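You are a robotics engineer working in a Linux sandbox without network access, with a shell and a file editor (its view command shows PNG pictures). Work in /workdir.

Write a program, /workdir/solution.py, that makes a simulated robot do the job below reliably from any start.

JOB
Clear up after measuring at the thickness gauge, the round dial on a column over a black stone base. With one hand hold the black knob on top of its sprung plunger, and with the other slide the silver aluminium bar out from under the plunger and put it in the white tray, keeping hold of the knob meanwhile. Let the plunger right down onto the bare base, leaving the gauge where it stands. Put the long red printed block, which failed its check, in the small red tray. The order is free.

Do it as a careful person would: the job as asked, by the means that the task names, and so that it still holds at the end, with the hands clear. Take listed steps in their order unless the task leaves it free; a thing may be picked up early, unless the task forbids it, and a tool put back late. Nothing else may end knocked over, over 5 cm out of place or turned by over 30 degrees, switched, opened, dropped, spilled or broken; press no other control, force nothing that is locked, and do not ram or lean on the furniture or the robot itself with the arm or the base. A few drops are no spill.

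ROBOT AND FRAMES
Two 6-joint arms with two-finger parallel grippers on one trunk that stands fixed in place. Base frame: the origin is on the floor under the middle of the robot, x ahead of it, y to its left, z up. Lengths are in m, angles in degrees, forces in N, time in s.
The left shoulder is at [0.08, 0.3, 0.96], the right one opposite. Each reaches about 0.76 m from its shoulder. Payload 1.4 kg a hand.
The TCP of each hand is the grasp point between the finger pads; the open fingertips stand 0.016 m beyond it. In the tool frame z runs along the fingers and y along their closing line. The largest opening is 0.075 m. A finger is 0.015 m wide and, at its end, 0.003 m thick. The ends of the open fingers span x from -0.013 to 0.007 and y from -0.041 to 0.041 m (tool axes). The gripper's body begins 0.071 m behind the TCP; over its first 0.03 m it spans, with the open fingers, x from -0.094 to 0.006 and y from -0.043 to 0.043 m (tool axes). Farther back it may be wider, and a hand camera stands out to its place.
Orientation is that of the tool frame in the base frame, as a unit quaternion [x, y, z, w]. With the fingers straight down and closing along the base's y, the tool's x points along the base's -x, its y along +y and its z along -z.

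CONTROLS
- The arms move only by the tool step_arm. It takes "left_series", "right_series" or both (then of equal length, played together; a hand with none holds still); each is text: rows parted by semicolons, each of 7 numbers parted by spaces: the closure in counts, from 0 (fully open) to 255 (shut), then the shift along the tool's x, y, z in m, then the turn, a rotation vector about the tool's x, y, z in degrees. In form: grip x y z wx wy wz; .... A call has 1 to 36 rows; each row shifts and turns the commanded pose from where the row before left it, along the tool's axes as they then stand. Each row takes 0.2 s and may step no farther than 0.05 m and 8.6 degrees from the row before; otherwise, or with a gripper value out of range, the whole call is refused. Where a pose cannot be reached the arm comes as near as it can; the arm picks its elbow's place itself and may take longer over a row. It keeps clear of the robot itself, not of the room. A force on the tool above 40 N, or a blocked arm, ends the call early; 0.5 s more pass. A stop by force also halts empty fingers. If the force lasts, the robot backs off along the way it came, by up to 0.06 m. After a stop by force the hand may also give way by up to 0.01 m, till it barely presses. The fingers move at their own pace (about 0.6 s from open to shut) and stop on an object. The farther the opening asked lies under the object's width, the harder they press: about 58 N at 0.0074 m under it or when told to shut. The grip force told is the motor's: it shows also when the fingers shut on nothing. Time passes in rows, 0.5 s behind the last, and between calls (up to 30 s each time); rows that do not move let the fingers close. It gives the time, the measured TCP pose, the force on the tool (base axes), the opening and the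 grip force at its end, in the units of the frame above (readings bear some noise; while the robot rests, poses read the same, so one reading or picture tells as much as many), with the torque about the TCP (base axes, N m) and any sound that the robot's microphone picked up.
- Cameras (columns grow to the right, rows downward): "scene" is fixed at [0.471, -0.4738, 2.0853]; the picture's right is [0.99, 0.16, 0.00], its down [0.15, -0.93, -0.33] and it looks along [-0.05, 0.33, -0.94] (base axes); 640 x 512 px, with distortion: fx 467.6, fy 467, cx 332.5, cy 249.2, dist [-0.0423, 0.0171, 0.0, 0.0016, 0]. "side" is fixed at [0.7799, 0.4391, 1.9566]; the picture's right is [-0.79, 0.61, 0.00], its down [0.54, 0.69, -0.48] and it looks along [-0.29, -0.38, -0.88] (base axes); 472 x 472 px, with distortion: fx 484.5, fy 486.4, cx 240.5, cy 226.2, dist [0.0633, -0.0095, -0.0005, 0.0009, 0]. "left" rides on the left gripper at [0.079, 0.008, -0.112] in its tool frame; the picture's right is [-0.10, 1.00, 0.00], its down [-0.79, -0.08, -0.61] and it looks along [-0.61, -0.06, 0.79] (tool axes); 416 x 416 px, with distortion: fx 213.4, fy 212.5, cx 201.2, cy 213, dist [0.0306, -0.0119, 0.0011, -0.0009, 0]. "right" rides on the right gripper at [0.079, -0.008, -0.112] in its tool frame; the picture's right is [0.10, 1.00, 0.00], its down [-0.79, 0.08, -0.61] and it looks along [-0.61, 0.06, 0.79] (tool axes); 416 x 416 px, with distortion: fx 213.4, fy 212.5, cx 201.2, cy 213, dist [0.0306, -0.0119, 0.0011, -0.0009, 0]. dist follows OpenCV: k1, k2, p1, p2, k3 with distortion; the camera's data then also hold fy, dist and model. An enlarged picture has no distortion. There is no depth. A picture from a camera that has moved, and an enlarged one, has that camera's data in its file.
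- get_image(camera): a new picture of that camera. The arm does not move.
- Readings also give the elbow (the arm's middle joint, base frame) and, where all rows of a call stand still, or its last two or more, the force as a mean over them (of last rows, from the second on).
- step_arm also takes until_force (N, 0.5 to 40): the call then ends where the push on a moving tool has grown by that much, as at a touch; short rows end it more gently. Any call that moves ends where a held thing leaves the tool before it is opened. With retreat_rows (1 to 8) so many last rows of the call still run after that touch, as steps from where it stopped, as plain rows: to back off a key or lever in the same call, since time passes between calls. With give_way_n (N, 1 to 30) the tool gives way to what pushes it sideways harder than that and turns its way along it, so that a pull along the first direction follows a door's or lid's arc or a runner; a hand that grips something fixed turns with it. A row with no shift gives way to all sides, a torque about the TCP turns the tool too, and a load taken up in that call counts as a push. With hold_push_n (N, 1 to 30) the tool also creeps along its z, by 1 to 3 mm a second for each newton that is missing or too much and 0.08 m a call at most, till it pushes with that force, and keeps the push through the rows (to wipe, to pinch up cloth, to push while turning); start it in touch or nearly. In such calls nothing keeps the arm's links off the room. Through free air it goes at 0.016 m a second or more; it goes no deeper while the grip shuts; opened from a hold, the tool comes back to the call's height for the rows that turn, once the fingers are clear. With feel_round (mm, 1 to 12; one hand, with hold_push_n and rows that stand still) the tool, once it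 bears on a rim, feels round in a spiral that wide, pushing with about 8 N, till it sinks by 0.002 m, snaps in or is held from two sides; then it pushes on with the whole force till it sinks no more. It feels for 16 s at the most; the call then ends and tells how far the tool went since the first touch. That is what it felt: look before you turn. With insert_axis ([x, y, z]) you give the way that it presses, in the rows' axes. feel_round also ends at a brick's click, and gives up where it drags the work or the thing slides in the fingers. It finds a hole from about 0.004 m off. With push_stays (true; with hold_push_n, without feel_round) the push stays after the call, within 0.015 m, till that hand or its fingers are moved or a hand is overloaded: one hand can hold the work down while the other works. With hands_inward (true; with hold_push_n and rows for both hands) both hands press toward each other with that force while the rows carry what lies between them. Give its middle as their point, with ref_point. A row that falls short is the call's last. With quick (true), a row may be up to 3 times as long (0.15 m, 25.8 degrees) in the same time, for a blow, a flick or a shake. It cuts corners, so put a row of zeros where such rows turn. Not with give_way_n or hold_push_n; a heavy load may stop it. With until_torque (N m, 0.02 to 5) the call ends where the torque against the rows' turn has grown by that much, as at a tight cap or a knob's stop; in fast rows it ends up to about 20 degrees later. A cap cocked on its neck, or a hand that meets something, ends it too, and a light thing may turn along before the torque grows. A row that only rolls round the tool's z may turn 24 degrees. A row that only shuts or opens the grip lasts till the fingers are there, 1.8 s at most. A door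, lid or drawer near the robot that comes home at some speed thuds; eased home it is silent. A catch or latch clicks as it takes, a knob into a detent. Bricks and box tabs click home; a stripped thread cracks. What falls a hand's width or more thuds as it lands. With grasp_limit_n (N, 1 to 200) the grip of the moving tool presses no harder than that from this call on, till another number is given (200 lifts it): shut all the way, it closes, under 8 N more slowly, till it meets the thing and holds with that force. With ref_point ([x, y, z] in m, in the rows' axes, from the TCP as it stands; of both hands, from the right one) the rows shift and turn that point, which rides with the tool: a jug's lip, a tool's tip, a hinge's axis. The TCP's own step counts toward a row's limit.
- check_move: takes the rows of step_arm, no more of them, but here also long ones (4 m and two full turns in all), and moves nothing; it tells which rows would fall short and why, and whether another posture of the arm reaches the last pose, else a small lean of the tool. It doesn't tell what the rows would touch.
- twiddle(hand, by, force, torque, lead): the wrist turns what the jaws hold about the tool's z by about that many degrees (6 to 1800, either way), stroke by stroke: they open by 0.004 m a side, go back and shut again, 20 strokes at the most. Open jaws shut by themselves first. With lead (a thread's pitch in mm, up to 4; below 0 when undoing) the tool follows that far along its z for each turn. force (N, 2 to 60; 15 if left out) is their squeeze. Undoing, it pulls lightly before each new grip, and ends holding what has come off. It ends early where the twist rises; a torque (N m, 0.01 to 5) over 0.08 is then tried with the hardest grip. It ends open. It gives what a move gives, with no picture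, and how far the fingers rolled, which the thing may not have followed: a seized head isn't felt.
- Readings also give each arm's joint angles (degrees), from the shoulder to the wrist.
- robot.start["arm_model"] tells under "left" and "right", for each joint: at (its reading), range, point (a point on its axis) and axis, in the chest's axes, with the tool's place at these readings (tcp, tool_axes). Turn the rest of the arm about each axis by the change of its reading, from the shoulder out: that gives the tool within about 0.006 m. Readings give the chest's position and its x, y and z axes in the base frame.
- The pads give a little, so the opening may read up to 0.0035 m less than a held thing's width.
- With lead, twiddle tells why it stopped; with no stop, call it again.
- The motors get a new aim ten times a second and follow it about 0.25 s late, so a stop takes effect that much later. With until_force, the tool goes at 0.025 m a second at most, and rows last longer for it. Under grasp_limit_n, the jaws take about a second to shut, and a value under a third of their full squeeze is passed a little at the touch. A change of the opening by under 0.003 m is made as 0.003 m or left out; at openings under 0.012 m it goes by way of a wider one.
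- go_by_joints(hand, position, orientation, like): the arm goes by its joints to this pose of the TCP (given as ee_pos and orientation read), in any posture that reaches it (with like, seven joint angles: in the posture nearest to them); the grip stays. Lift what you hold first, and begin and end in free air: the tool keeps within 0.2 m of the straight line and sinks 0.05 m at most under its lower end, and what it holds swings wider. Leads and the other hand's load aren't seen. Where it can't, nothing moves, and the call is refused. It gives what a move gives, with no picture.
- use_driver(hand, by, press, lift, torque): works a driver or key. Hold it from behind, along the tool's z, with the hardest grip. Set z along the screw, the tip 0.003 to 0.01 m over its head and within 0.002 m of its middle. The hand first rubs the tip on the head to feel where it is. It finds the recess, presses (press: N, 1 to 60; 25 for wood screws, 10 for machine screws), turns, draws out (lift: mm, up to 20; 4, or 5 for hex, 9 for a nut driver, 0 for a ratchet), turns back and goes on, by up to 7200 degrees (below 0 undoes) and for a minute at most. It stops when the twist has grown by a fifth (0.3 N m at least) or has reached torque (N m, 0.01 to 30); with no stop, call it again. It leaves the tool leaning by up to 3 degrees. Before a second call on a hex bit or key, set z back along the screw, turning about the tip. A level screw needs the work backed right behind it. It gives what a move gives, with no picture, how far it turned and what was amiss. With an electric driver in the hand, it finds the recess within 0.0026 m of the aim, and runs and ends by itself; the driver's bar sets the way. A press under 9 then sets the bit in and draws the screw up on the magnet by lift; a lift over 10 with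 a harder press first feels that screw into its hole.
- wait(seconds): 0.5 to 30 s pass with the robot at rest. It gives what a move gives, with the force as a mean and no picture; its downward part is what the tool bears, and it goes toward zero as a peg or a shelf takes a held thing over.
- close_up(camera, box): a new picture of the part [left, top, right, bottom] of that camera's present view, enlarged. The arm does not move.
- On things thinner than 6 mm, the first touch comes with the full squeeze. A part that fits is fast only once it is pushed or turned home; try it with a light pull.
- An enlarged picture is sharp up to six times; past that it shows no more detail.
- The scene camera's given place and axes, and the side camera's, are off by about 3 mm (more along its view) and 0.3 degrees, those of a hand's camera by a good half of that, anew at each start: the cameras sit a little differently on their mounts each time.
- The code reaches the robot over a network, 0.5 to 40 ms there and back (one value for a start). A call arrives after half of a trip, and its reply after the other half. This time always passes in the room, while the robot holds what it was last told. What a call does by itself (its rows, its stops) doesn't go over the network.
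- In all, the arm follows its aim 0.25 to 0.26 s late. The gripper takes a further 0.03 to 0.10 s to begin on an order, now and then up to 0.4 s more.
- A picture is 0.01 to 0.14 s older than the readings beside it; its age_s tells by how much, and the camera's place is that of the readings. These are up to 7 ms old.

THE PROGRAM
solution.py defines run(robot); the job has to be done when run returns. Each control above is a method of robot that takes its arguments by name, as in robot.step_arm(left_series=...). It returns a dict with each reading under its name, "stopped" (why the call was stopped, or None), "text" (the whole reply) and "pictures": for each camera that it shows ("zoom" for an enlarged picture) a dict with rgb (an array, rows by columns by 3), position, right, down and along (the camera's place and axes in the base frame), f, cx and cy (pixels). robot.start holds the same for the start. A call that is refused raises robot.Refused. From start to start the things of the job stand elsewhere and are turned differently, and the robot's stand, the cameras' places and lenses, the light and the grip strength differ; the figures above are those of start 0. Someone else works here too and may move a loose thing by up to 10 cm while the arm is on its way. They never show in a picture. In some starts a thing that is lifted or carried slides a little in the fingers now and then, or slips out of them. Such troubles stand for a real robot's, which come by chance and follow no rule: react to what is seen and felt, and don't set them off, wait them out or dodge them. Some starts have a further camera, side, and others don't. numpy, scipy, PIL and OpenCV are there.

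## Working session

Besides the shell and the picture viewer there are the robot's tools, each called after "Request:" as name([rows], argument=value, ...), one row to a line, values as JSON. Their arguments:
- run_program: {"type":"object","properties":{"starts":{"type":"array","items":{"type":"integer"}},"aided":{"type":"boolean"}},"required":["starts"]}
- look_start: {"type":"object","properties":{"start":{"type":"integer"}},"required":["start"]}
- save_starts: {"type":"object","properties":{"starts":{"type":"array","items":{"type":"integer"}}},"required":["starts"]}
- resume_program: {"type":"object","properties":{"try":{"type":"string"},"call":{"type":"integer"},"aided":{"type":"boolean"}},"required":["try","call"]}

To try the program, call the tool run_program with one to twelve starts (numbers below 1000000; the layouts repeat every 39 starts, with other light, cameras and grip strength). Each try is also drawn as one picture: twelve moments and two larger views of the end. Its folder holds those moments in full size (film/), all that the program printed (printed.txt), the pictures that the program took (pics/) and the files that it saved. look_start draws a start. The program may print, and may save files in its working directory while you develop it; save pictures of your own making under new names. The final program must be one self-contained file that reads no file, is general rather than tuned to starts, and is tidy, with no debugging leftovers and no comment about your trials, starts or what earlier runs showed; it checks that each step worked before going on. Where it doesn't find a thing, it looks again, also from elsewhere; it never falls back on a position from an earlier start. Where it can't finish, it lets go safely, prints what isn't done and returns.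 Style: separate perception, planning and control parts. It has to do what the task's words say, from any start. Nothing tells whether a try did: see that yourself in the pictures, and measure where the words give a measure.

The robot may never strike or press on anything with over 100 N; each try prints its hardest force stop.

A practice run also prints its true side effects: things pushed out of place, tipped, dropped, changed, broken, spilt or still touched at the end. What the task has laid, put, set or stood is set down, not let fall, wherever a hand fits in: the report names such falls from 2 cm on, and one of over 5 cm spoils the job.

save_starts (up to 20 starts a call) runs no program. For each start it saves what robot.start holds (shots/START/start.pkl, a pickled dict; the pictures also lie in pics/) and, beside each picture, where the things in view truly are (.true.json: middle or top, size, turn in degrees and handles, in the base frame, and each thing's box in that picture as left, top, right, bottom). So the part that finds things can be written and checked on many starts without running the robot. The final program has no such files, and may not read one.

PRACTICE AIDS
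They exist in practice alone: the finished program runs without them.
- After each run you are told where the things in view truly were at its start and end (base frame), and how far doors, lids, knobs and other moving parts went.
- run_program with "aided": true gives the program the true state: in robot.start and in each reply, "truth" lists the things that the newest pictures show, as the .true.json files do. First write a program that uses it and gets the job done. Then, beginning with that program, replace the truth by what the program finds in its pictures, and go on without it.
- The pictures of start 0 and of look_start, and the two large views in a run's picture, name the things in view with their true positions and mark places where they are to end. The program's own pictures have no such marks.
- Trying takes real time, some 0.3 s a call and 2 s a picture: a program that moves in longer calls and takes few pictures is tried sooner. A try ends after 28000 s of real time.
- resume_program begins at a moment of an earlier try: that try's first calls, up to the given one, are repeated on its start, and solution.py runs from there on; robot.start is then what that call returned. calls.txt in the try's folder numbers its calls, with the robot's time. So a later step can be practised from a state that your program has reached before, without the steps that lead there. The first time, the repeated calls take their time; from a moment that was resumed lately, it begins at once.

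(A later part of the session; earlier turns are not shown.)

Request:
run_program(starts=[847,848,849,850,851,852,853,854,855])

```text
start 847: the program ran to its end; ended at 234 s after 169 calls; force stops 0; side effects: none; picture: runs/060_start847/film.png
truly, at the start (base frame, m): thickness gauge lifting knob middle [0.497, -0.02, 1.087], slid to 0.0195 (shut 0.0, open 0.04); profile offcut middle [0.502, -0.01, 0.91], turned -90.0 degrees; flake tray middle [0.579, 0.306, 0.88], turned -98.0 degrees; rough printed block middle [0.549, -0.224, 0.872], turned -166.0 degrees; red parts tray middle [0.611, -0.419, 0.873], turned -96.0 degrees; thickness gauge middle [0.53, -0.02, 0.975], turned -90.0 degrees; thickness gauge zero button middle [0.48, -0.02, 1.003], slid to -0.0 (shut 0.0, open 0.003); assembly bench prints drawer middle [0.646, -0.47, 0.745], slid to 0.0 (shut 0.0, open 0.33); thickness gauge power switch middle [0.56, -0.02, 1.037], turned to -12.0 degrees (shut -12.0, open 12.0); assembly bench fittings drawer middle [0.646, 0.08, 0.745], slid to 0.0 (shut 0.0, open 0.33); printed gear middle [0.76, 0.27, 0.869], turned -90.0 degrees; printed knob middle [0.75, -0.17, 0.871], turned -90.0 degrees; ribbon roll middle [0.78, -0.34, 0.881], turned -90.0 degrees; ribbon roll middle [0.78, -0.25, 0.881], turned -90.0 degrees; printed housing middle [0.78, 0.36, 0.869], turned -90.0 degrees; battery cell middle [0.765, -0.46, 0.869], turned -90.0 degrees
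truly, at the end (base frame, m): thickness gauge lifting knob middle [0.497, -0.02, 1.067], slid to -0.0 (shut 0.0, open 0.04); profile offcut middle [0.582, 0.307, 0.874], turned 28.0 degrees; flake tray middle [0.579, 0.306, 0.88], turned -98.0 degrees; rough printed block middle [0.613, -0.418, 0.876], turned 177.0 degrees; red parts tray middle [0.611, -0.418, 0.873], turned -96.0 degrees; assembly bench prints drawer middle [0.646, -0.47, 0.745], slid to 0.0 (shut 0.0, open 0.33)
truly, parts that move: thickness gauge lifting knob slides from 0 (shut) to 40 (open) mm: 19.5 at the start, -0 to 32.6 on the way, -0 at the end; thickness gauge zero button slides from 0 (shut) to 3 (open) mm: -0 at the start, -0 to -0 on the way, -0 at the end; assembly bench prints drawer slides from 0 (shut) to 330 (open) mm: 0 at the start, 0 to 0 on the way, 0 at the end; thickness gauge power switch turns from -12 (shut) to 12 (open) degrees: -12 at the start, -12 to -12 on the way, -12 at the end; assembly bench fittings drawer slides from 0 (shut) to 330 (open) mm: 0 at the start, 0 to 0 on the way, 0 at the end; cell tester cradle spring contact slides from 0 (shut) to 5 (open) mm: -0 at the start, -0 to -0 on the way, -0 at the end; second printed roller bearing slides from 0 (shut) to 6 (open) mm: 0 at the start, 0 to 0 on the way, 0 at the end; first printed roller bearing slides from 0 (shut) to 6 (open) mm: 0 at the start, 0 to 0 on the way, 0 at the end

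start 848: the program ran to its end; ended at 218 s after 161 calls; force stops 0; side effects: none; picture: runs/060_start848/film.png
truly, at the start (base frame, m): thickness gauge lifting knob middle [0.497, 0.08, 1.087], slid to 0.0195 (shut 0.0, open 0.04); profile offcut middle [0.502, 0.09, 0.91], turned -90.0 degrees; flake tray middle [0.659, 0.249, 0.88], turned -61.0 degrees; rough printed block middle [0.57, -0.141, 0.872], turned -102.0 degrees; red parts tray middle [0.607, -0.349, 0.873], turned 172.0 degrees; thickness gauge middle [0.53, 0.08, 0.975], turned -90.0 degrees; thickness gauge zero button middle [0.48, 0.08, 1.003], slid to -0.0 (shut 0.0, open 0.003); assembly bench prints drawer middle [0.646, -0.37, 0.745], slid to 0.0 (shut 0.0, open 0.33); assembly bench fittings drawer middle [0.646, 0.18, 0.745], slid to 0.0 (shut 0.0, open 0.33); thickness gauge power switch middle [0.56, 0.08, 1.037], turned to -12.0 degrees (shut -12.0, open 12.0); printed gear middle [0.76, 0.37, 0.869], turned -90.0 degrees; battery cell middle [0.765, -0.36, 0.869], turned -90.0 degrees; ribbon roll middle [0.78, -0.24, 0.881], turned -90.0 degrees; first printed roller bearing middle [0.79, 0.28, 0.879], slid to 0.0 (shut 0.0, open 0.006); printed roller middle [0.79, 0.28, 0.868], turned -90.0 degrees; printed bracket middle [0.75, 0.12, 0.877], turned -90.0 degrees
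truly, at the end (base frame, m): thickness gauge lifting knob middle [0.497, 0.08, 1.067], slid to -0.0 (shut 0.0, open 0.04); profile offcut middle [0.663, 0.243, 0.874], turned -8.0 degrees; flake tray middle [0.659, 0.249, 0.88], turned -61.0 degrees; rough printed block middle [0.609, -0.35, 0.876], turned -95.0 degrees; red parts tray middle [0.61, -0.35, 0.873], turned 174.0 degrees; thickness gauge zero button middle [0.48, 0.08, 1.003], slid to -0.0 (shut 0.0, open 0.003); thickness gauge middle [0.53, 0.08, 0.975], turned -90.0 degrees; thickness gauge power switch middle [0.56, 0.08, 1.037], turned to -12.0 degrees (shut -12.0, open 12.0); assembly bench prints drawer middle [0.646, -0.37, 0.745], slid to 0.0 (shut 0.0, open 0.33)
truly, parts that move: thickness gauge lifting knob slides from 0 (shut) to 40 (open) mm: 19.5 at the start, -0 to 31.1 on the way, -0 at the end; thickness gauge zero button slides from 0 (shut) to 3 (open) mm: -0 at the start, -0 to -0 on the way, -0 at the end; assembly bench prints drawer slides from 0 (shut) to 330 (open) mm: 0 at the start, 0 to 0 on the way, 0 at the end; assembly bench fittings drawer slides from 0 (shut) to 330 (open) mm: 0 at the start, 0 to 0 on the way, 0 at the end; thickness gauge power switch turns from -12 (shut) to 12 (open) degrees: -12 at the start, -12 to -12 on the way, -12 at the end; first printed roller bearing slides from 0 (shut) to 6 (open) mm: 0 at the start, 0 to 0 on the way, 0 at the end; tag printer power switch turns from -12 (shut) to 12 (open) degrees: -12 at the start, -12 to -12 on the way, -12 at the end; second printed roller bearing slides from 0 (shut) to 6 (open) mm: 0 at the start, 0 to 0 on the way, 0 at the end

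start 849: the program ran to its end; ended at 469 s after 308 calls; force stops 0; side effects: none; picture: runs/060_start849/film.png
truly, at the start (base frame, m): thickness gauge lifting knob middle [0.585, -0.26, 1.087], slid to 0.0195 (shut 0.0, open 0.04); profile offcut middle [0.596, -0.257, 0.91], turned -135.0 degrees; flake tray middle [0.779, -0.093, 0.88], turned 83.0 degrees; rough printed block middle [0.528, -0.522, 0.872], turned 133.0 degrees; red parts tray middle [0.31, -0.625, 0.873], turned 171.0 degrees; thickness gauge middle [0.608, -0.283, 0.975], turned -135.0 degrees; thickness gauge zero button middle [0.573, -0.248, 1.003], slid to -0.0 (shut 0.0, open 0.003); thickness gauge power switch middle [0.629, -0.304, 1.037], turned to -12.0 degrees (shut -12.0, open 12.0); printed knob middle [0.658, -0.544, 0.871], turned -135.0 degrees; assembly bench fittings drawer middle [0.761, -0.294, 0.745], slid to 0.0 (shut 0.0, open 0.33); ribbon roll middle [0.622, -0.622, 0.881], turned -135.0 degrees; assembly bench prints drawer middle [0.372, -0.683, 0.745], slid to 0.0 (shut 0.0, open 0.33); printed bracket middle [0.792, -0.41, 0.877], turned -135.0 degrees; ribbon roll middle [0.559, -0.686, 0.881], turned -135.0 degrees; layer-shifted test cube middle [0.749, -0.525, 0.87], turned -126.0 degrees; unfinished test cube middle [0.728, -0.573, 0.867], turned -117.0 degrees
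truly, at the end (base frame, m): thickness gauge lifting knob middle [0.585, -0.259, 1.067], slid to -0.0 (shut 0.0, open 0.04); profile offcut middle [0.78, -0.093, 0.874], turned -155.0 degrees; flake tray middle [0.777, -0.092, 0.88], turned 83.0 degrees; rough printed block middle [0.313, -0.627, 0.876], turned 79.0 degrees; red parts tray middle [0.312, -0.624, 0.873], turned 170.0 degrees; thickness gauge zero button middle [0.573, -0.248, 1.003], slid to -0.0 (shut 0.0, open 0.003); thickness gauge power switch middle [0.629, -0.304, 1.037], turned to -12.0 degrees (shut -12.0, open 12.0); thickness gauge middle [0.608, -0.283, 0.975], turned -135.0 degrees; assembly bench prints drawer middle [0.372, -0.683, 0.745], slid to 0.0 (shut 0.0, open 0.33); ribbon roll middle [0.559, -0.686, 0.881], turned -135.0 degrees; battery cell middle [0.463, -0.76, 0.869], turned -135.0 degrees; ribbon roll middle [0.622, -0.622, 0.881], turned -135.0 degrees; printed knob middle [0.658, -0.544, 0.871], turned -135.0 degrees; battery cell middle [0.4, -0.824, 0.869], turned -135.0 degrees; battery cell middle [0.502, -0.799, 0.869], turned -135.0 degrees
truly, parts that move: thickness gauge lifting knob slides from 0 (shut) to 40 (open) mm: 19.5 at the start, -0 to 28.8 on the way, -0 at the end; thickness gauge zero button slides from 0 (shut) to 3 (open) mm: -0 at the start, -0 to -0 on the way, -0 at the end; thickness gauge power switch turns from -12 (shut) to 12 (open) degrees: -12 at the start, -12 to -12 on the way, -12 at the end; assembly bench fittings drawer slides from 0 (shut) to 330 (open) mm: 0 at the start, 0 to 0 on the way, 0 at the end; assembly bench prints drawer slides from 0 (shut) to 330 (open) mm: 0 at the start, 0 to 0 on the way, 0 at the end; tag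 printer power switch turns from -12 (shut) to 12 (open) degrees: -12 at the start, -12 to -12 on the way, -12 at the end; second printed roller bearing slides from 0 (shut) to 6 (open) mm: 0 at the start, 0 to 0 on the way, 0 at the end; first printed roller bearing slides from 0 (shut) to 6 (open) mm: 0 at the start, 0 to 0 on the way, 0 at the end

start 850: the program ran to its end; ended at 202 s after 152 calls; force stops 0; side effects: none; picture: runs/060_start850/film.png
truly, at the start (base frame, m): thickness gauge lifting knob middle [0.497, 0.03, 1.087], slid to 0.0195 (shut 0.0, open 0.04); profile offcut middle [0.502, 0.04, 0.91], turned -90.0 degrees; flake tray middle [0.544, 0.303, 0.88], turned -75.0 degrees; rough printed block middle [0.483, -0.323, 0.872], turned -166.0 degrees; red parts tray middle [0.606, -0.314, 0.873], turned -168.0 degrees; thickness gauge middle [0.53, 0.03, 0.975], turned -90.0 degrees; thickness gauge zero button middle [0.48, 0.03, 1.003], slid to -0.0 (shut 0.0, open 0.003); assembly bench prints drawer middle [0.646, -0.42, 0.745], slid to 0.0 (shut 0.0, open 0.33); assembly bench fittings drawer middle [0.646, 0.13, 0.745], slid to 0.0 (shut 0.0, open 0.33); thickness gauge power switch middle [0.56, 0.03, 1.037], turned to -12.0 degrees (shut -12.0, open 12.0); printed gear middle [0.76, 0.32, 0.869], turned -90.0 degrees; ribbon roll middle [0.78, -0.29, 0.881], turned -90.0 degrees; battery cell middle [0.765, -0.41, 0.869], turned -90.0 degrees; printed housing middle [0.78, 0.41, 0.869], turned -90.0 degrees; ribbon roll middle [0.78, -0.2, 0.881], turned -90.0 degrees; printed knob middle [0.75, -0.12, 0.871], turned -90.0 degrees
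truly, at the end (base frame, m): thickness gauge lifting knob middle [0.497, 0.03, 1.067], slid to -0.0 (shut 0.0, open 0.04); profile offcut middle [0.548, 0.302, 0.874], turned -21.0 degrees; flake tray middle [0.544, 0.303, 0.88], turned -75.0 degrees; rough printed block middle [0.609, -0.315, 0.876], turned -79.0 degrees; red parts tray middle [0.607, -0.313, 0.873], turned -169.0 degrees; thickness gauge zero button middle [0.48, 0.03, 1.003], slid to -0.0 (shut 0.0, open 0.003); assembly bench prints drawer middle [0.646, -0.42, 0.745], slid to 0.0 (shut 0.0, open 0.33)
truly, parts that move: thickness gauge lifting knob slides from 0 (shut) to 40 (open) mm: 19.5 at the start, -0 to 31.2 on the way, -0 at the end; thickness gauge zero button slides from 0 (shut) to 3 (open) mm: -0 at the start, -0 to -0 on the way, -0 at the end; assembly bench prints drawer slides from 0 (shut) to 330 (open) mm: 0 at the start, 0 to 0 on the way, 0 at the end; assembly bench fittings drawer slides from 0 (shut) to 330 (open) mm: 0 at the start, 0 to 0 on the way, 0 at the end; thickness gauge power switch turns from -12 (shut) to 12 (open) degrees: -12 at the start, -12 to -12 on the way, -12 at the end; second printed roller bearing slides from 0 (shut) to 6 (open) mm: 0 at the start, 0 to 0 on the way, 0 at the end; first printed roller bearing slides from 0 (shut) to 6 (open) mm: 0 at the start, 0 to 0 on the way, 0 at the end; third printed roller bearing slides from 0 (shut) to 6 (open) mm: 0 at the start, 0 to 0 on the way, 0 at the end

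start 851: the program ran to its end; ended at 1387 s after 1482 calls; force stops 0; side effects: rough block on the floor; reject tray was pushed out of place; reject tray was dropped, not set down; picture: runs/060_start851/film.png
truly, at the start (base frame, m): thickness gauge lifting knob middle [0.547, -0.32, 1.087], slid to 0.0195 (shut 0.0, open 0.04); profile offcut middle [0.552, -0.31, 0.91], turned -90.0 degrees; flake tray middle [0.611, -0.04, 0.88], turned 111.0 degrees; rough printed block middle [0.554, -0.512, 0.872], turned 37.0 degrees; red parts tray middle [0.647, -0.713, 0.873], turned 24.0 degrees; thickness gauge zero button middle [0.53, -0.32, 1.003], slid to -0.0 (shut 0.0, open 0.003); thickness gauge middle [0.58, -0.32, 0.975], turned -90.0 degrees; assembly bench swatches drawer middle [0.696, 0.33, 0.745], slid to 0.0 (shut 0.0, open 0.33); thickness gauge power switch middle [0.61, -0.32, 1.037], turned to -12.0 degrees (shut -12.0, open 12.0); flexible printed bumper middle [0.8, 0.27, 0.87]; flexible printed bumper middle [0.8, 0.37, 0.87]; assembly bench fittings drawer middle [0.696, -0.22, 0.745], slid to 0.0 (shut 0.0, open 0.33)
truly, at the end (base frame, m): thickness gauge lifting knob middle [0.547, -0.32, 1.067], slid to -0.0 (shut 0.0, open 0.04); profile offcut middle [0.617, -0.036, 0.874], turned -23.0 degrees; flake tray middle [0.611, -0.04, 0.88], turned 111.0 degrees; rough printed block middle [0.104, -0.26, 0.012], turned -63.0 degrees; red parts tray middle [0.315, -0.047, 0.013], turned 88.0 degrees; thickness gauge zero button middle [0.53, -0.32, 1.003], slid to -0.0 (shut 0.0, open 0.003); thickness gauge middle [0.58, -0.32, 0.975], turned -90.0 degrees; thickness gauge power switch middle [0.61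, -0.32, 1.037], turned to -12.0 degrees (shut -12.0, open 12.0)
truly, parts that move: thickness gauge lifting knob slides from 0 (shut) to 40 (open) mm: 19.5 at the start, -0 to 33.8 on the way, -0 at the end; thickness gauge zero button slides from 0 (shut) to 3 (open) mm: -0 at the start, -0 to -0 on the way, -0 at the end; assembly bench swatches drawer slides from 0 (shut) to 330 (open) mm: 0 at the start, 0 to 0 on the way, 0 at the end; thickness gauge power switch turns from -12 (shut) to 12 (open) degrees: -12 at the start, -12 to -12 on the way, -12 at the end; assembly bench fittings drawer slides from 0 (shut) to 330 (open) mm: 0 at the start, 0 to 0 on the way, 0 at the end; assembly bench prints drawer slides from 0 (shut) to 330 (open) mm: 0 at the start, 0 to 0 on the way, 0 at the end; cell tester cradle spring contact slides from 0 (shut) to 5 (open) mm: -0 at the start, -0 to -0 on the way, -0 at the end; second printed roller bearing slides from 0 (shut) to 6 (open) mm: 0 at the start, 0 to 0 on the way, 0 at the end
Not done: putting the block in the red tray, because the block is not to be seen.

start 852: the program ran to its end; ended at 402 s after 278 calls; force stops 0; side effects: none; picture: runs/060_start852/film.png
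truly, at the start (base frame, m): thickness gauge lifting knob middle [0.497, 0.03, 1.087], slid to 0.0195 (shut 0.0, open 0.04); profile offcut middle [0.502, 0.04, 0.91], turned -90.0 degrees; flake tray middle [0.625, 0.262, 0.88], turned -119.0 degrees; rough printed block middle [0.525, -0.287, 0.872], turned -147.0 degrees; red parts tray middle [0.589, -0.424, 0.873], turned -66.0 degrees; thickness gauge middle [0.53, 0.03, 0.975], turned -90.0 degrees; assembly bench prints drawer middle [0.646, -0.42, 0.745], slid to 0.0 (shut 0.0, open 0.33); assembly bench fittings drawer middle [0.646, 0.13, 0.745], slid to 0.0 (shut 0.0, open 0.33); thickness gauge power switch middle [0.56, 0.03, 1.037], turned to -12.0 degrees (shut -12.0, open 12.0); printed gear middle [0.76, 0.32, 0.869], turned -90.0 degrees; ribbon roll middle [0.78, -0.29, 0.881], turned -90.0 degrees; battery cell middle [0.765, -0.41, 0.869], turned -90.0 degrees; ribbon roll middle [0.78, -0.2, 0.881], turned -90.0 degrees; printed knob middle [0.75, -0.12, 0.871], turned -90.0 degrees; printed housing middle [0.78, 0.41, 0.869], turned -90.0 degrees; first printed roller bearing middle [0.79, 0.23, 0.879], slid to 0.0 (shut 0.0, open 0.006)
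truly, at the end (base frame, m): thickness gauge lifting knob middle [0.497, 0.03, 1.067], slid to -0.0 (shut 0.0, open 0.04); profile offcut middle [0.63, 0.263, 0.874], turned 7.0 degrees; flake tray middle [0.626, 0.263, 0.88], turned -119.0 degrees; rough printed block middle [0.595, -0.425, 0.876], turned -154.0 degrees; red parts tray middle [0.592, -0.429, 0.873], turned -64.0 degrees; assembly bench prints drawer middle [0.646, -0.42, 0.745], slid to 0.0 (shut 0.0, open 0.33)
truly, parts that move: thickness gauge lifting knob slides from 0 (shut) to 40 (open) mm: 19.5 at the start, -0 to 29.5 on the way, -0 at the end; assembly bench prints drawer slides from 0 (shut) to 330 (open) mm: 0 at the start, 0 to 0 on the way, 0 at the end; assembly bench fittings drawer slides from 0 (shut) to 330 (open) mm: 0 at the start, 0 to 0 on the way, 0 at the end; thickness gauge power switch turns from -12 (shut) to 12 (open) degrees: -12 at the start, -12 to -12 on the way, -12 at the end; first printed roller bearing slides from 0 (shut) to 6 (open) mm: 0 at the start, 0 to 0 on the way, 0 at the end; thickness gauge zero button slides from 0 (shut) to 3 (open) mm: -0 at the start, -0 to -0 on the way, -0 at the end; tag printer power switch turns from -12 (shut) to 12 (open) degrees: -12 at the start, -12 to -12 on the way, -12 at the end; second printed roller bearing slides from 0 (shut) to 6 (open) mm: 0 at the start, 0 to 0 on the way, 0 at the end

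start 853: the program ran to its end; ended at 190 s after 159 calls; force stops 0; side effects: none; picture: runs/060_start853/film.png
truly, at the start (base frame, m): thickness gauge lifting knob middle [0.497, -0.02, 1.087], slid to 0.0195 (shut 0.0, open 0.04); profile offcut middle [0.502, -0.01, 0.91], turned -90.0 degrees; flake tray middle [0.62, 0.276, 0.88], turned 12.0 degrees; rough printed block middle [0.612, -0.182, 0.872], turned 164.0 degrees; red parts tray middle [0.617, -0.382, 0.873], turned -120.0 degrees; thickness gauge middle [0.53, -0.02, 0.975], turned -90.0 degrees; thickness gauge zero button middle [0.48, -0.02, 1.003], slid to -0.0 (shut 0.0, open 0.003); assembly bench prints drawer middle [0.646, -0.47, 0.745], slid to 0.0 (shut 0.0, open 0.33); thickness gauge power switch middle [0.56, -0.02, 1.037], turned to -12.0 degrees (shut -12.0, open 12.0); assembly bench fittings drawer middle [0.646, 0.08, 0.745], slid to 0.0 (shut 0.0, open 0.33); printed gear middle [0.76, 0.27, 0.869], turned -90.0 degrees; printed knob middle [0.75, -0.17, 0.871], turned -90.0 degrees; ribbon roll middle [0.78, -0.34, 0.881], turned -90.0 degrees; ribbon roll middle [0.78, -0.25, 0.881], turned -90.0 degrees; printed housing middle [0.78, 0.36, 0.869], turned -90.0 degrees; battery cell middle [0.765, -0.46, 0.869], turned -90.0 degrees
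truly, at the end (base frame, m): thickness gauge lifting knob middle [0.497, -0.02, 1.067], slid to -0.0 (shut 0.0, open 0.04); profile offcut middle [0.623, 0.274, 0.874], turned -42.0 degrees; flake tray middle [0.62, 0.276, 0.88], turned 12.0 degrees; rough printed block middle [0.616, -0.38, 0.876], turned 147.0 degrees; red parts tray middle [0.617, -0.382, 0.873], turned -120.0 degrees; assembly bench prints drawer middle [0.646, -0.47, 0.745], slid to 0.0 (shut 0.0, open 0.33); thickness gauge zero button middle [0.48, -0.02, 1.003], slid to -0.0 (shut 0.0, open 0.003)
truly, parts that move: thickness gauge lifting knob slides from 0 (shut) to 40 (open) mm: 19.5 at the start, 0 to 32.8 on the way, -0 at the end; thickness gauge zero button slides from 0 (shut) to 3 (open) mm: -0 at the start, -0 to -0 on the way, -0 at the end; assembly bench prints drawer slides from 0 (shut) to 330 (open) mm: 0 at the start, 0 to 0 on the way, 0 at the end; thickness gauge power switch turns from -12 (shut) to 12 (open) degrees: -12 at the start, -12 to -12 on the way, -12 at the end; assembly bench fittings drawer slides from 0 (shut) to 330 (open) mm: 0 at the start, 0 to 0 on the way, 0 at the end; cell tester cradle spring contact slides from 0 (shut) to 5 (open) mm: -0 at the start, -0 to -0 on the way, -0 at the end; second printed roller bearing slides from 0 (shut) to 6 (open) mm: 0 at the start, 0 to 0 on the way, 0 at the end; first printed roller bearing slides from 0 (shut) to 6 (open) mm: 0 at the start, 0 to 0 on the way, 0 at the end

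start 854: the program ran to its end; ended at 201 s after 165 calls; force stops 0; side effects: none; picture: runs/060_start854/film.png
truly, at the start (base frame, m): thickness gauge lifting knob middle [0.547, 0.08, 1.087], slid to 0.0195 (shut 0.0, open 0.04); profile offcut middle [0.552, 0.09, 0.91], turned -90.0 degrees; flake tray middle [0.55, 0.235, 0.88], turned 7.0 degrees; rough printed block middle [0.545, -0.209, 0.872], turned -153.0 degrees; red parts tray middle [0.61, -0.419, 0.873], turned -89.0 degrees; thickness gauge zero button middle [0.53, 0.08, 1.003], slid to -0.0 (shut 0.0, open 0.003); thickness gauge middle [0.58, 0.08, 0.975], turned -90.0 degrees; assembly bench prints drawer middle [0.696, -0.37, 0.745], slid to 0.0 (shut 0.0, open 0.33); thickness gauge power switch middle [0.61, 0.08, 1.037], turned to -12.0 degrees (shut -12.0, open 12.0); assembly bench fittings drawer middle [0.696, 0.18, 0.745], slid to 0.0 (shut 0.0, open 0.33); printed gear middle [0.81, 0.37, 0.869], turned -90.0 degrees; battery cell middle [0.815, -0.36, 0.869], turned -90.0 degrees; ribbon roll middle [0.83, -0.24, 0.881], turned -90.0 degrees; printed bracket middle [0.8, 0.12, 0.877], turned -90.0 degrees; first printed roller bearing middle [0.84, 0.28, 0.879], slid to 0.0 (shut 0.0, open 0.006); printed roller middle [0.84, 0.28, 0.868], turned -90.0 degrees
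truly, at the end (base frame, m): thickness gauge lifting knob middle [0.547, 0.08, 1.067], slid to -0.0 (shut 0.0, open 0.04); profile offcut middle [0.55, 0.233, 0.874], turned -47.0 degrees; flake tray middle [0.55, 0.235, 0.88], turned 7.0 degrees; rough printed block middle [0.608, -0.418, 0.876], turned 179.0 degrees; red parts tray middle [0.61, -0.417, 0.873], turned -89.0 degrees; thickness gauge zero button middle [0.53, 0.08, 1.003], slid to -0.0 (shut 0.0, open 0.003)
truly, parts that move: thickness gauge lifting knob slides from 0 (shut) to 40 (open) mm: 19.5 at the start, 0 to 33.5 on the way, -0 at the end; thickness gauge zero button slides from 0 (shut) to 3 (open) mm: -0 at the start, -0 to -0 on the way, -0 at the end; assembly bench prints drawer slides from 0 (shut) to 330 (open) mm: 0 at the start, 0 to 0 on the way, 0 at the end; thickness gauge power switch turns from -12 (shut) to 12 (open) degrees: -12 at the start, -12 to -12 on the way, -12 at the end; assembly bench fittings drawer slides from 0 (shut) to 330 (open) mm: 0 at the start, 0 to 0 on the way, 0 at the end; first printed roller bearing slides from 0 (shut) to 6 (open) mm: 0 at the start, 0 to 0 on the way, 0 at the end; cell tester cradle spring contact slides from 0 (shut) to 5 (open) mm: -0 at the start, -0 to -0 on the way, -0 at the end; second printed roller bearing slides from 0 (shut) to 6 (open) mm: 0 at the start, 0 to 0 on the way, 0 at the end

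start 855: the program ran to its end; ended at 322 s after 253 calls; force stops 0; side effects: none; picture: runs/060_start855/film.png
truly, at the start (base frame, m): thickness gauge lifting knob middle [0.547, 0.08, 1.087], slid to 0.0195 (shut 0.0, open 0.04); profile offcut middle [0.552, 0.09, 0.91], turned -90.0 degrees; flake tray middle [0.677, 0.423, 0.88], turned 93.0 degrees; rough printed block middle [0.728, -0.179, 0.872], turned 60.0 degrees; red parts tray middle [0.659, -0.312, 0.873], turned -65.0 degrees; thickness gauge zero button middle [0.53, 0.08, 1.003], slid to -0.0 (shut 0.0, open 0.003); thickness gauge middle [0.58, 0.08, 0.975], turned -90.0 degrees; assembly bench prints drawer middle [0.696, -0.37, 0.745], slid to 0.0 (shut 0.0, open 0.33); thickness gauge power switch middle [0.61, 0.08, 1.037], turned to -12.0 degrees (shut -12.0, open 12.0); assembly bench fittings drawer middle [0.696, 0.18, 0.745], slid to 0.0 (shut 0.0, open 0.33); printed gear middle [0.81, 0.37, 0.869], turned -90.0 degrees; battery cell middle [0.815, -0.36, 0.869], turned -90.0 degrees; ribbon roll middle [0.83, -0.24, 0.881], turned -90.0 degrees; printed bracket middle [0.8, 0.12, 0.877], turned -90.0 degrees; battery cell middle [0.815, -0.45, 0.869], turned -90.0 degrees; first printed roller bearing middle [0.84, 0.28, 0.879], slid to 0.0 (shut 0.0, open 0.006)
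truly, at the end (base frame, m): thickness gauge lifting knob middle [0.547, 0.08, 1.067], slid to -0.0 (shut 0.0, open 0.04); profile offcut middle [0.684, 0.421, 0.874], turned 34.0 degrees; flake tray middle [0.683, 0.424, 0.88], turned 93.0 degrees; rough printed block middle [0.659, -0.312, 0.876], turned 25.0 degrees; red parts tray middle [0.659, -0.312, 0.873], turned -65.0 degrees; thickness gauge zero button middle [0.53, 0.08, 1.003], slid to -0.0 (shut 0.0, open 0.003)
truly, parts that move: thickness gauge lifting knob slides from 0 (shut) to 40 (open) mm: 19.5 at the start, 0 to 32.2 on the way, -0 at the end; thickness gauge zero button slides from 0 (shut) to 3 (open) mm: -0 at the start, -0 to -0 on the way, -0 at the end; assembly bench prints drawer slides from 0 (shut) to 330 (open) mm: 0 at the start, 0 to 0 on the way, 0 at the end; thickness gauge power switch turns from -12 (shut) to 12 (open) degrees: -12 at the start, -12 to -12 on the way, -12 at the end; assembly bench fittings drawer slides from 0 (shut) to 330 (open) mm: 0 at the start, 0 to 0 on the way, 0 at the end; first printed roller bearing slides from 0 (shut) to 6 (open) mm: 0 at the start, 0 to 0 on the way, 0 at the end; tag printer power switch turns from -12 (shut) to 12 (open) degrees: -12 at the start, -12 to -12 on the way, -12 at the end; second printed roller bearing slides from 0 (shut) to 6 (open) mm: 0 at the start, 0 to 0 on the way, 0 at the end
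```

View /workdir/runs/060_start851/film.png

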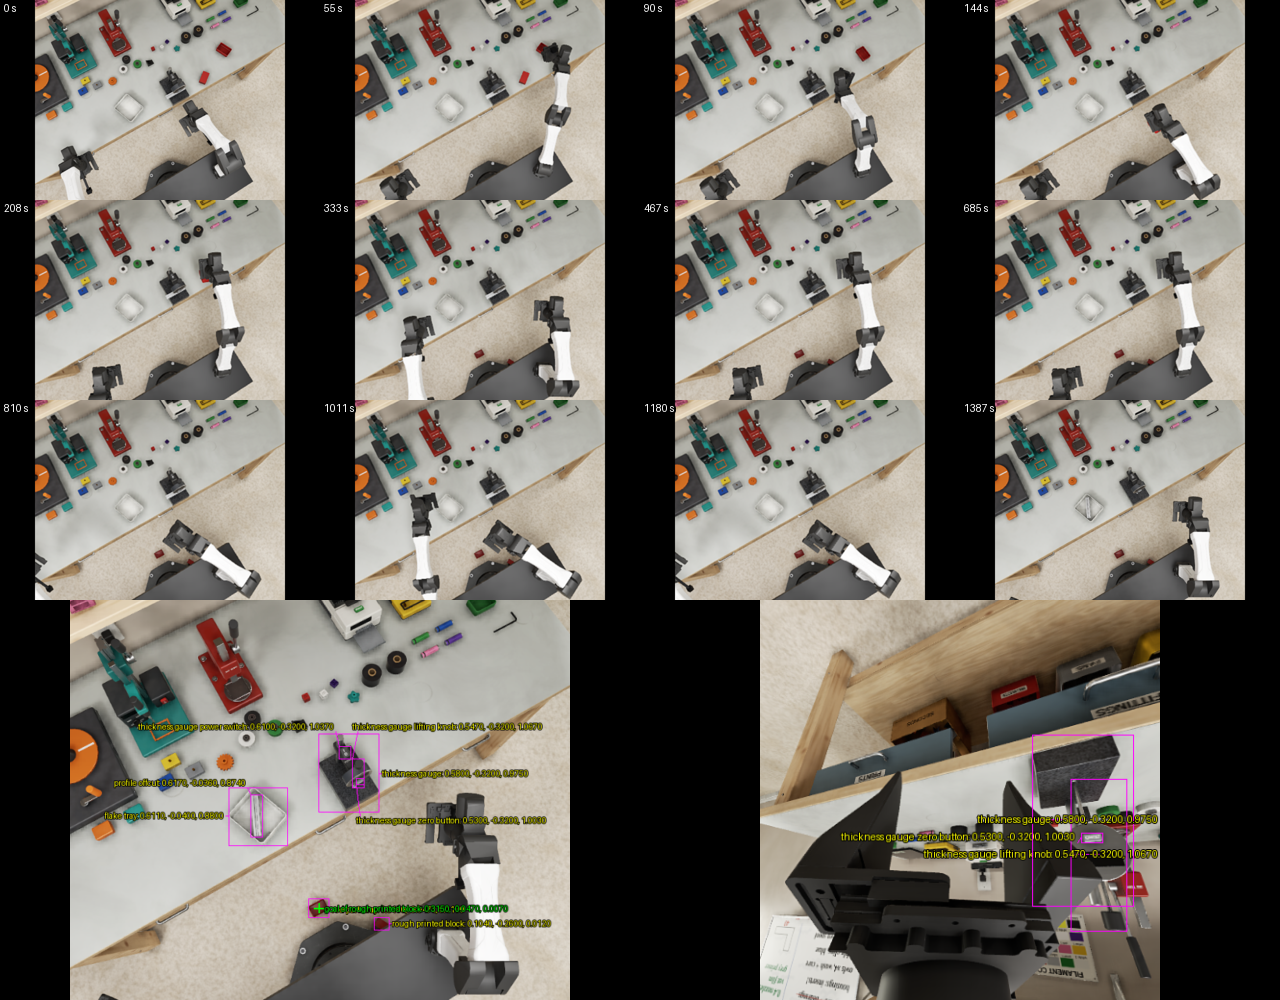

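```bash
cd /workdir; cat runs/060_start851/printed.txt; ls runs/060_start851/pics | wc -l; awk '{print $1,$2,$4}' runs/060_start851/calls.txt | awk '{k=$3; if(k!=p){printf "%s@%s:%s ", $1,$2,k; p=k}}' | fold -w 200 | head -80
```

```text
Not done: putting the block in the red tray, because the block is not to be seen.
2216
1@2.2:step_arm 5@6.2:close_up 17@32.0:step_arm 19@37.9:close_up 21@39.7:step_arm 23@41.5:close_up 24@43.1:step_arm 30@47.8:close_up 31@49.0:step_arm 49@67.8:close_up 50@70.1:step_arm 52@73.3:close_up 
56@76.6:step_arm 58@79.0:close_up 61@81.5:step_arm 63@83.3:close_up 65@84.7:step_arm 72@95.9:close_up 73@97.1:step_arm 78@100.9:close_up 79@102.1:step_arm 87@108.7:close_up 88@109.9:step_arm 96@116.4:
close_up 97@117.7:step_arm 109@128.1:close_up 110@130.8:wait 111@130.9:close_up 112@133.5:step_arm 115@139.1:close_up 117@141.7:step_arm 119@143.9:close_up 132@152.4:step_arm 134@154.8:close_up 146@16
3.5:step_arm 148@166.8:close_up 162@179.7:step_arm 164@182.4:close_up 169@188.5:step_arm 170@188.6:close_up 178@194.8:step_arm 179@194.8:close_up 188@208.1:step_arm 189@208.2:close_up 198@215.1:step_a
rm 199@215.1:close_up 204@220.8:step_arm 207@224.6:close_up 214@230.1:step_arm 215@230.1:close_up 221@235.1:step_arm 222@235.1:close_up 228@242.3:step_arm 229@242.3:close_up 233@246.8:step_arm 234@246
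.8:close_up 235@250.7:step_arm 238@252.6:close_up 240@255.3:step_arm 242@257.5:close_up 254@265.3:step_arm 256@267.7:close_up 269@276.9:step_arm 271@280.1:close_up 283@287.9:step_arm 285@290.5:close_u
p 288@296.1:step_arm 289@296.1:close_up 297@301.6:step_arm 298@301.6:close_up 306@314.8:step_arm 307@314.9:close_up 310@318.5:step_arm 311@318.6:close_up 313@322.8:step_arm 316@326.4:close_up 322@331.
4:step_arm 323@331.4:close_up 328@335.9:step_arm 329@335.9:close_up 335@343.2:step_arm 336@343.3:close_up 340@347.9:step_arm 341@347.9:close_up 342@351.9:step_arm 345@356.1:close_up 348@394.8:step_arm
 350@396.9:close_up 374@407.2:step_arm 376@409.6:close_up 400@420.8:step_arm 402@424.1:close_up 426@433.6:step_arm 428@436.2:close_up 436@443.1:step_arm 437@443.1:close_up 452@450.3:step_arm 453@450.3
:close_up 466@464.6:step_arm 467@464.6:close_up 476@469.9:step_arm 477@469.9:close_up 484@475.4:step_arm 487@479.1:close_up 504@486.1:step_arm 505@486.1:close_up 507@488.9:wait 508@488.9:close_up 509@
492.1:step_arm 510@492.1:close_up 525@498.7:step_arm 526@498.7:close_up 536@506.7:step_arm 537@506.8:close_up 545@512.1:step_arm 546@512.1:close_up 547@516.4:step_arm 550@518.3:close_up 552@521.0:step
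_arm 554@523.2:close_up 567@531.4:step_arm 569@533.8:close_up 582@542.8:step_arm 584@546.0:close_up 596@552.7:step_arm 598@555.3:close_up 602@560.8:step_arm 603@560.9:close_up 611@565.9:step_arm 612@5
66.0:close_up 620@579.5:step_arm 621@579.5:close_up 624@583.3:step_arm 625@583.3:close_up 628@587.9:step_arm 631@591.6:close_up 636@596.8:step_arm 637@596.8:close_up 638@599.6:wait 639@599.6:close_up 
640@602.0:step_arm 641@602.1:close_up 646@606.5:step_arm 647@606.5:close_up 651@612.8:step_arm 652@612.8:close_up 658@618.0:step_arm 659@618.0:close_up 660@621.9:step_arm 663@623.8:close_up 665@626.7:
step_arm 667@628.9:close_up 680@637.5:step_arm 682@639.9:close_up 695@649.4:step_arm 697@652.6:close_up 710@659.4:step_arm 712@662.0:close_up 717@667.6:step_arm 718@667.6:close_up 726@672.8:step_arm 7
27@672.9:close_up 733@685.4:step_arm 734@685.4:close_up 737@689.3:step_arm 738@689.3:close_up 740@693.6:step_arm 743@697.3:close_up 750@702.9:step_arm 751@702.9:close_up 752@706.8:step_arm 754@708.2:c
lose_up 758@741.2:step_arm 760@743.4:close_up 784@754.8:step_arm 786@757.2:close_up 808@768.5:step_arm 810@771.7:close_up 834@783.6:step_arm 836@786.4:close_up 851@794.8:step_arm 852@794.8:close_up 86
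1@801.1:step_arm 862@801.1:close_up 871@809.7:step_arm 872@809.7:close_up 883@816.6:step_arm 884@816.6:close_up 885@821.2:step_arm 888@824.8:close_up 897@831.9:step_arm 898@831.9:close_up 915@839.7:st
ep_arm 916@839.7:close_up 930@855.2:step_arm 931@855.3:close_up 940@860.8:step_arm 941@860.8:close_up 946@866.3:step_arm 949@868.2:close_up 950@870.8:step_arm 952@873.0:close_up 964@881.2:step_arm 966
@883.8:close_up 978@892.9:step_arm 980@896.1:close_up 991@902.9:step_arm 993@905.6:close_up 1001@911.0:step_arm 1002@911.0:close_up 1007@915.7:step_arm 1008@915.8:close_up 1013@922.7:step_arm 1014@922
.7:close_up 1018@927.1:step_arm 1019@927.1:close_up 1020@931.2:step_arm 1023@934.8:close_up 1027@940.1:step_arm 1028@940.1:close_up 1036@945.2:step_arm 1037@945.2:close_up 1045@957.9:step_arm 1046@958
.0:close_up 1050@961.9:step_arm 1051@961.9:close_up 1053@966.1:step_arm 1056@968.0:close_up 1057@970.6:step_arm 1059@972.8:close_up 1072@981.2:step_arm 1074@983.6:close_up 1086@992.6:step_arm 1088@995
.9:close_up 1099@1002.3:step_arm 1101@1005.1:close_up 1108@1011.0:step_arm 1109@1011.0:close_up 1110@1013.8:wait 1111@1013.9:close_up 1112@1016.3:step_arm 1113@1016.4:close_up 1118@1020.9:step_arm 111
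9@1020.9:close_up 1123@1027.3:step_arm 1124@1027.3:close_up 1129@1032.0:step_arm 1130@1032.1:close_up 1131@1036.0:step_arm 1134@1039.6:close_up 1138@1045.4:step_arm 1139@1045.4:close_up 1147@1050.9:st
ep_arm 1148@1050.9:close_up 1155@1064.1:step_arm 1156@1064.2:close_up 1159@1068.0:step_arm 1160@1068.0:close_up 1162@1072.5:step_arm 1165@1078.0:close_up 1167@1109.7:step_arm 1169@1111.9:close_up 1192
@1124.3:step_arm 1194@1126.8:close_up 1217@1139.7:step_arm 1219@1142.9:close_up 1243@1154.2:step_arm 1245@1156.9:close_up 1262@1165.0:step_arm 1263@1165.0:close_up 1274@1171.4:step_arm 1275@1171.5:clo
se_up 1284@1179.6:step_arm 1285@1179.6:close_up 1296@1185.9:step_arm 1297@1185.9:close_up 1298@1190.3:step_arm 1301@1193.8:close_up 1310@1200.8:step_arm 1311@1200.9:close_up 1328@1208.8:step_arm 1329@
1208.9:close_up 1341@1224.0:step_arm 1342@1224.1:close_up 1351@1229.7:step_arm 1352@1229.7:close_up 1359@1235.8:step_arm 1361@1241.5:close_up 1365@1246.2:step_arm 1367@1248.6:close_up 1368@1251.2:step
_arm 1369@1251.2:close_up 1370@1253.6:step_arm 1371@1253.7:close_up 1372@1254.9:step_arm 1373@1254.9:close_up 1374@1259.9:step_arm 1377@1267.0:close_up 1378@1269.5:step_arm 1380@1271.3:close_up 1381@1
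273.6:step_arm 1387@1278.4:close_up 1388@1279.7:step_arm 1400@1291.3:close_up 1401@1293.0:step_arm 1411@1301.7:close_up 1412@1303.5:step_arm 1419@1309.1:close_up 1420@1310.5:step_arm 1421@1310.5:close
_up 1422@1311.8:step_arm 1430@1318.5:close_up 1431@1319.8:step_arm 1432@1319.8:close_up 1433@1322.3:step_arm 1434@1322.4:close_up 1435@1324.1:step_arm 1443@1331.4:close_up 1445@1336.0:step_arm 1446@13
36.0:close_up 1447@1337.5:step_arm 1449@1338.5:close_up 1450@1339.7:step_arm 1464@1352.5:close_up 1466@1365.5:step_arm 1480@1382.9:close_up 1481@1384.1:step_arm 
```

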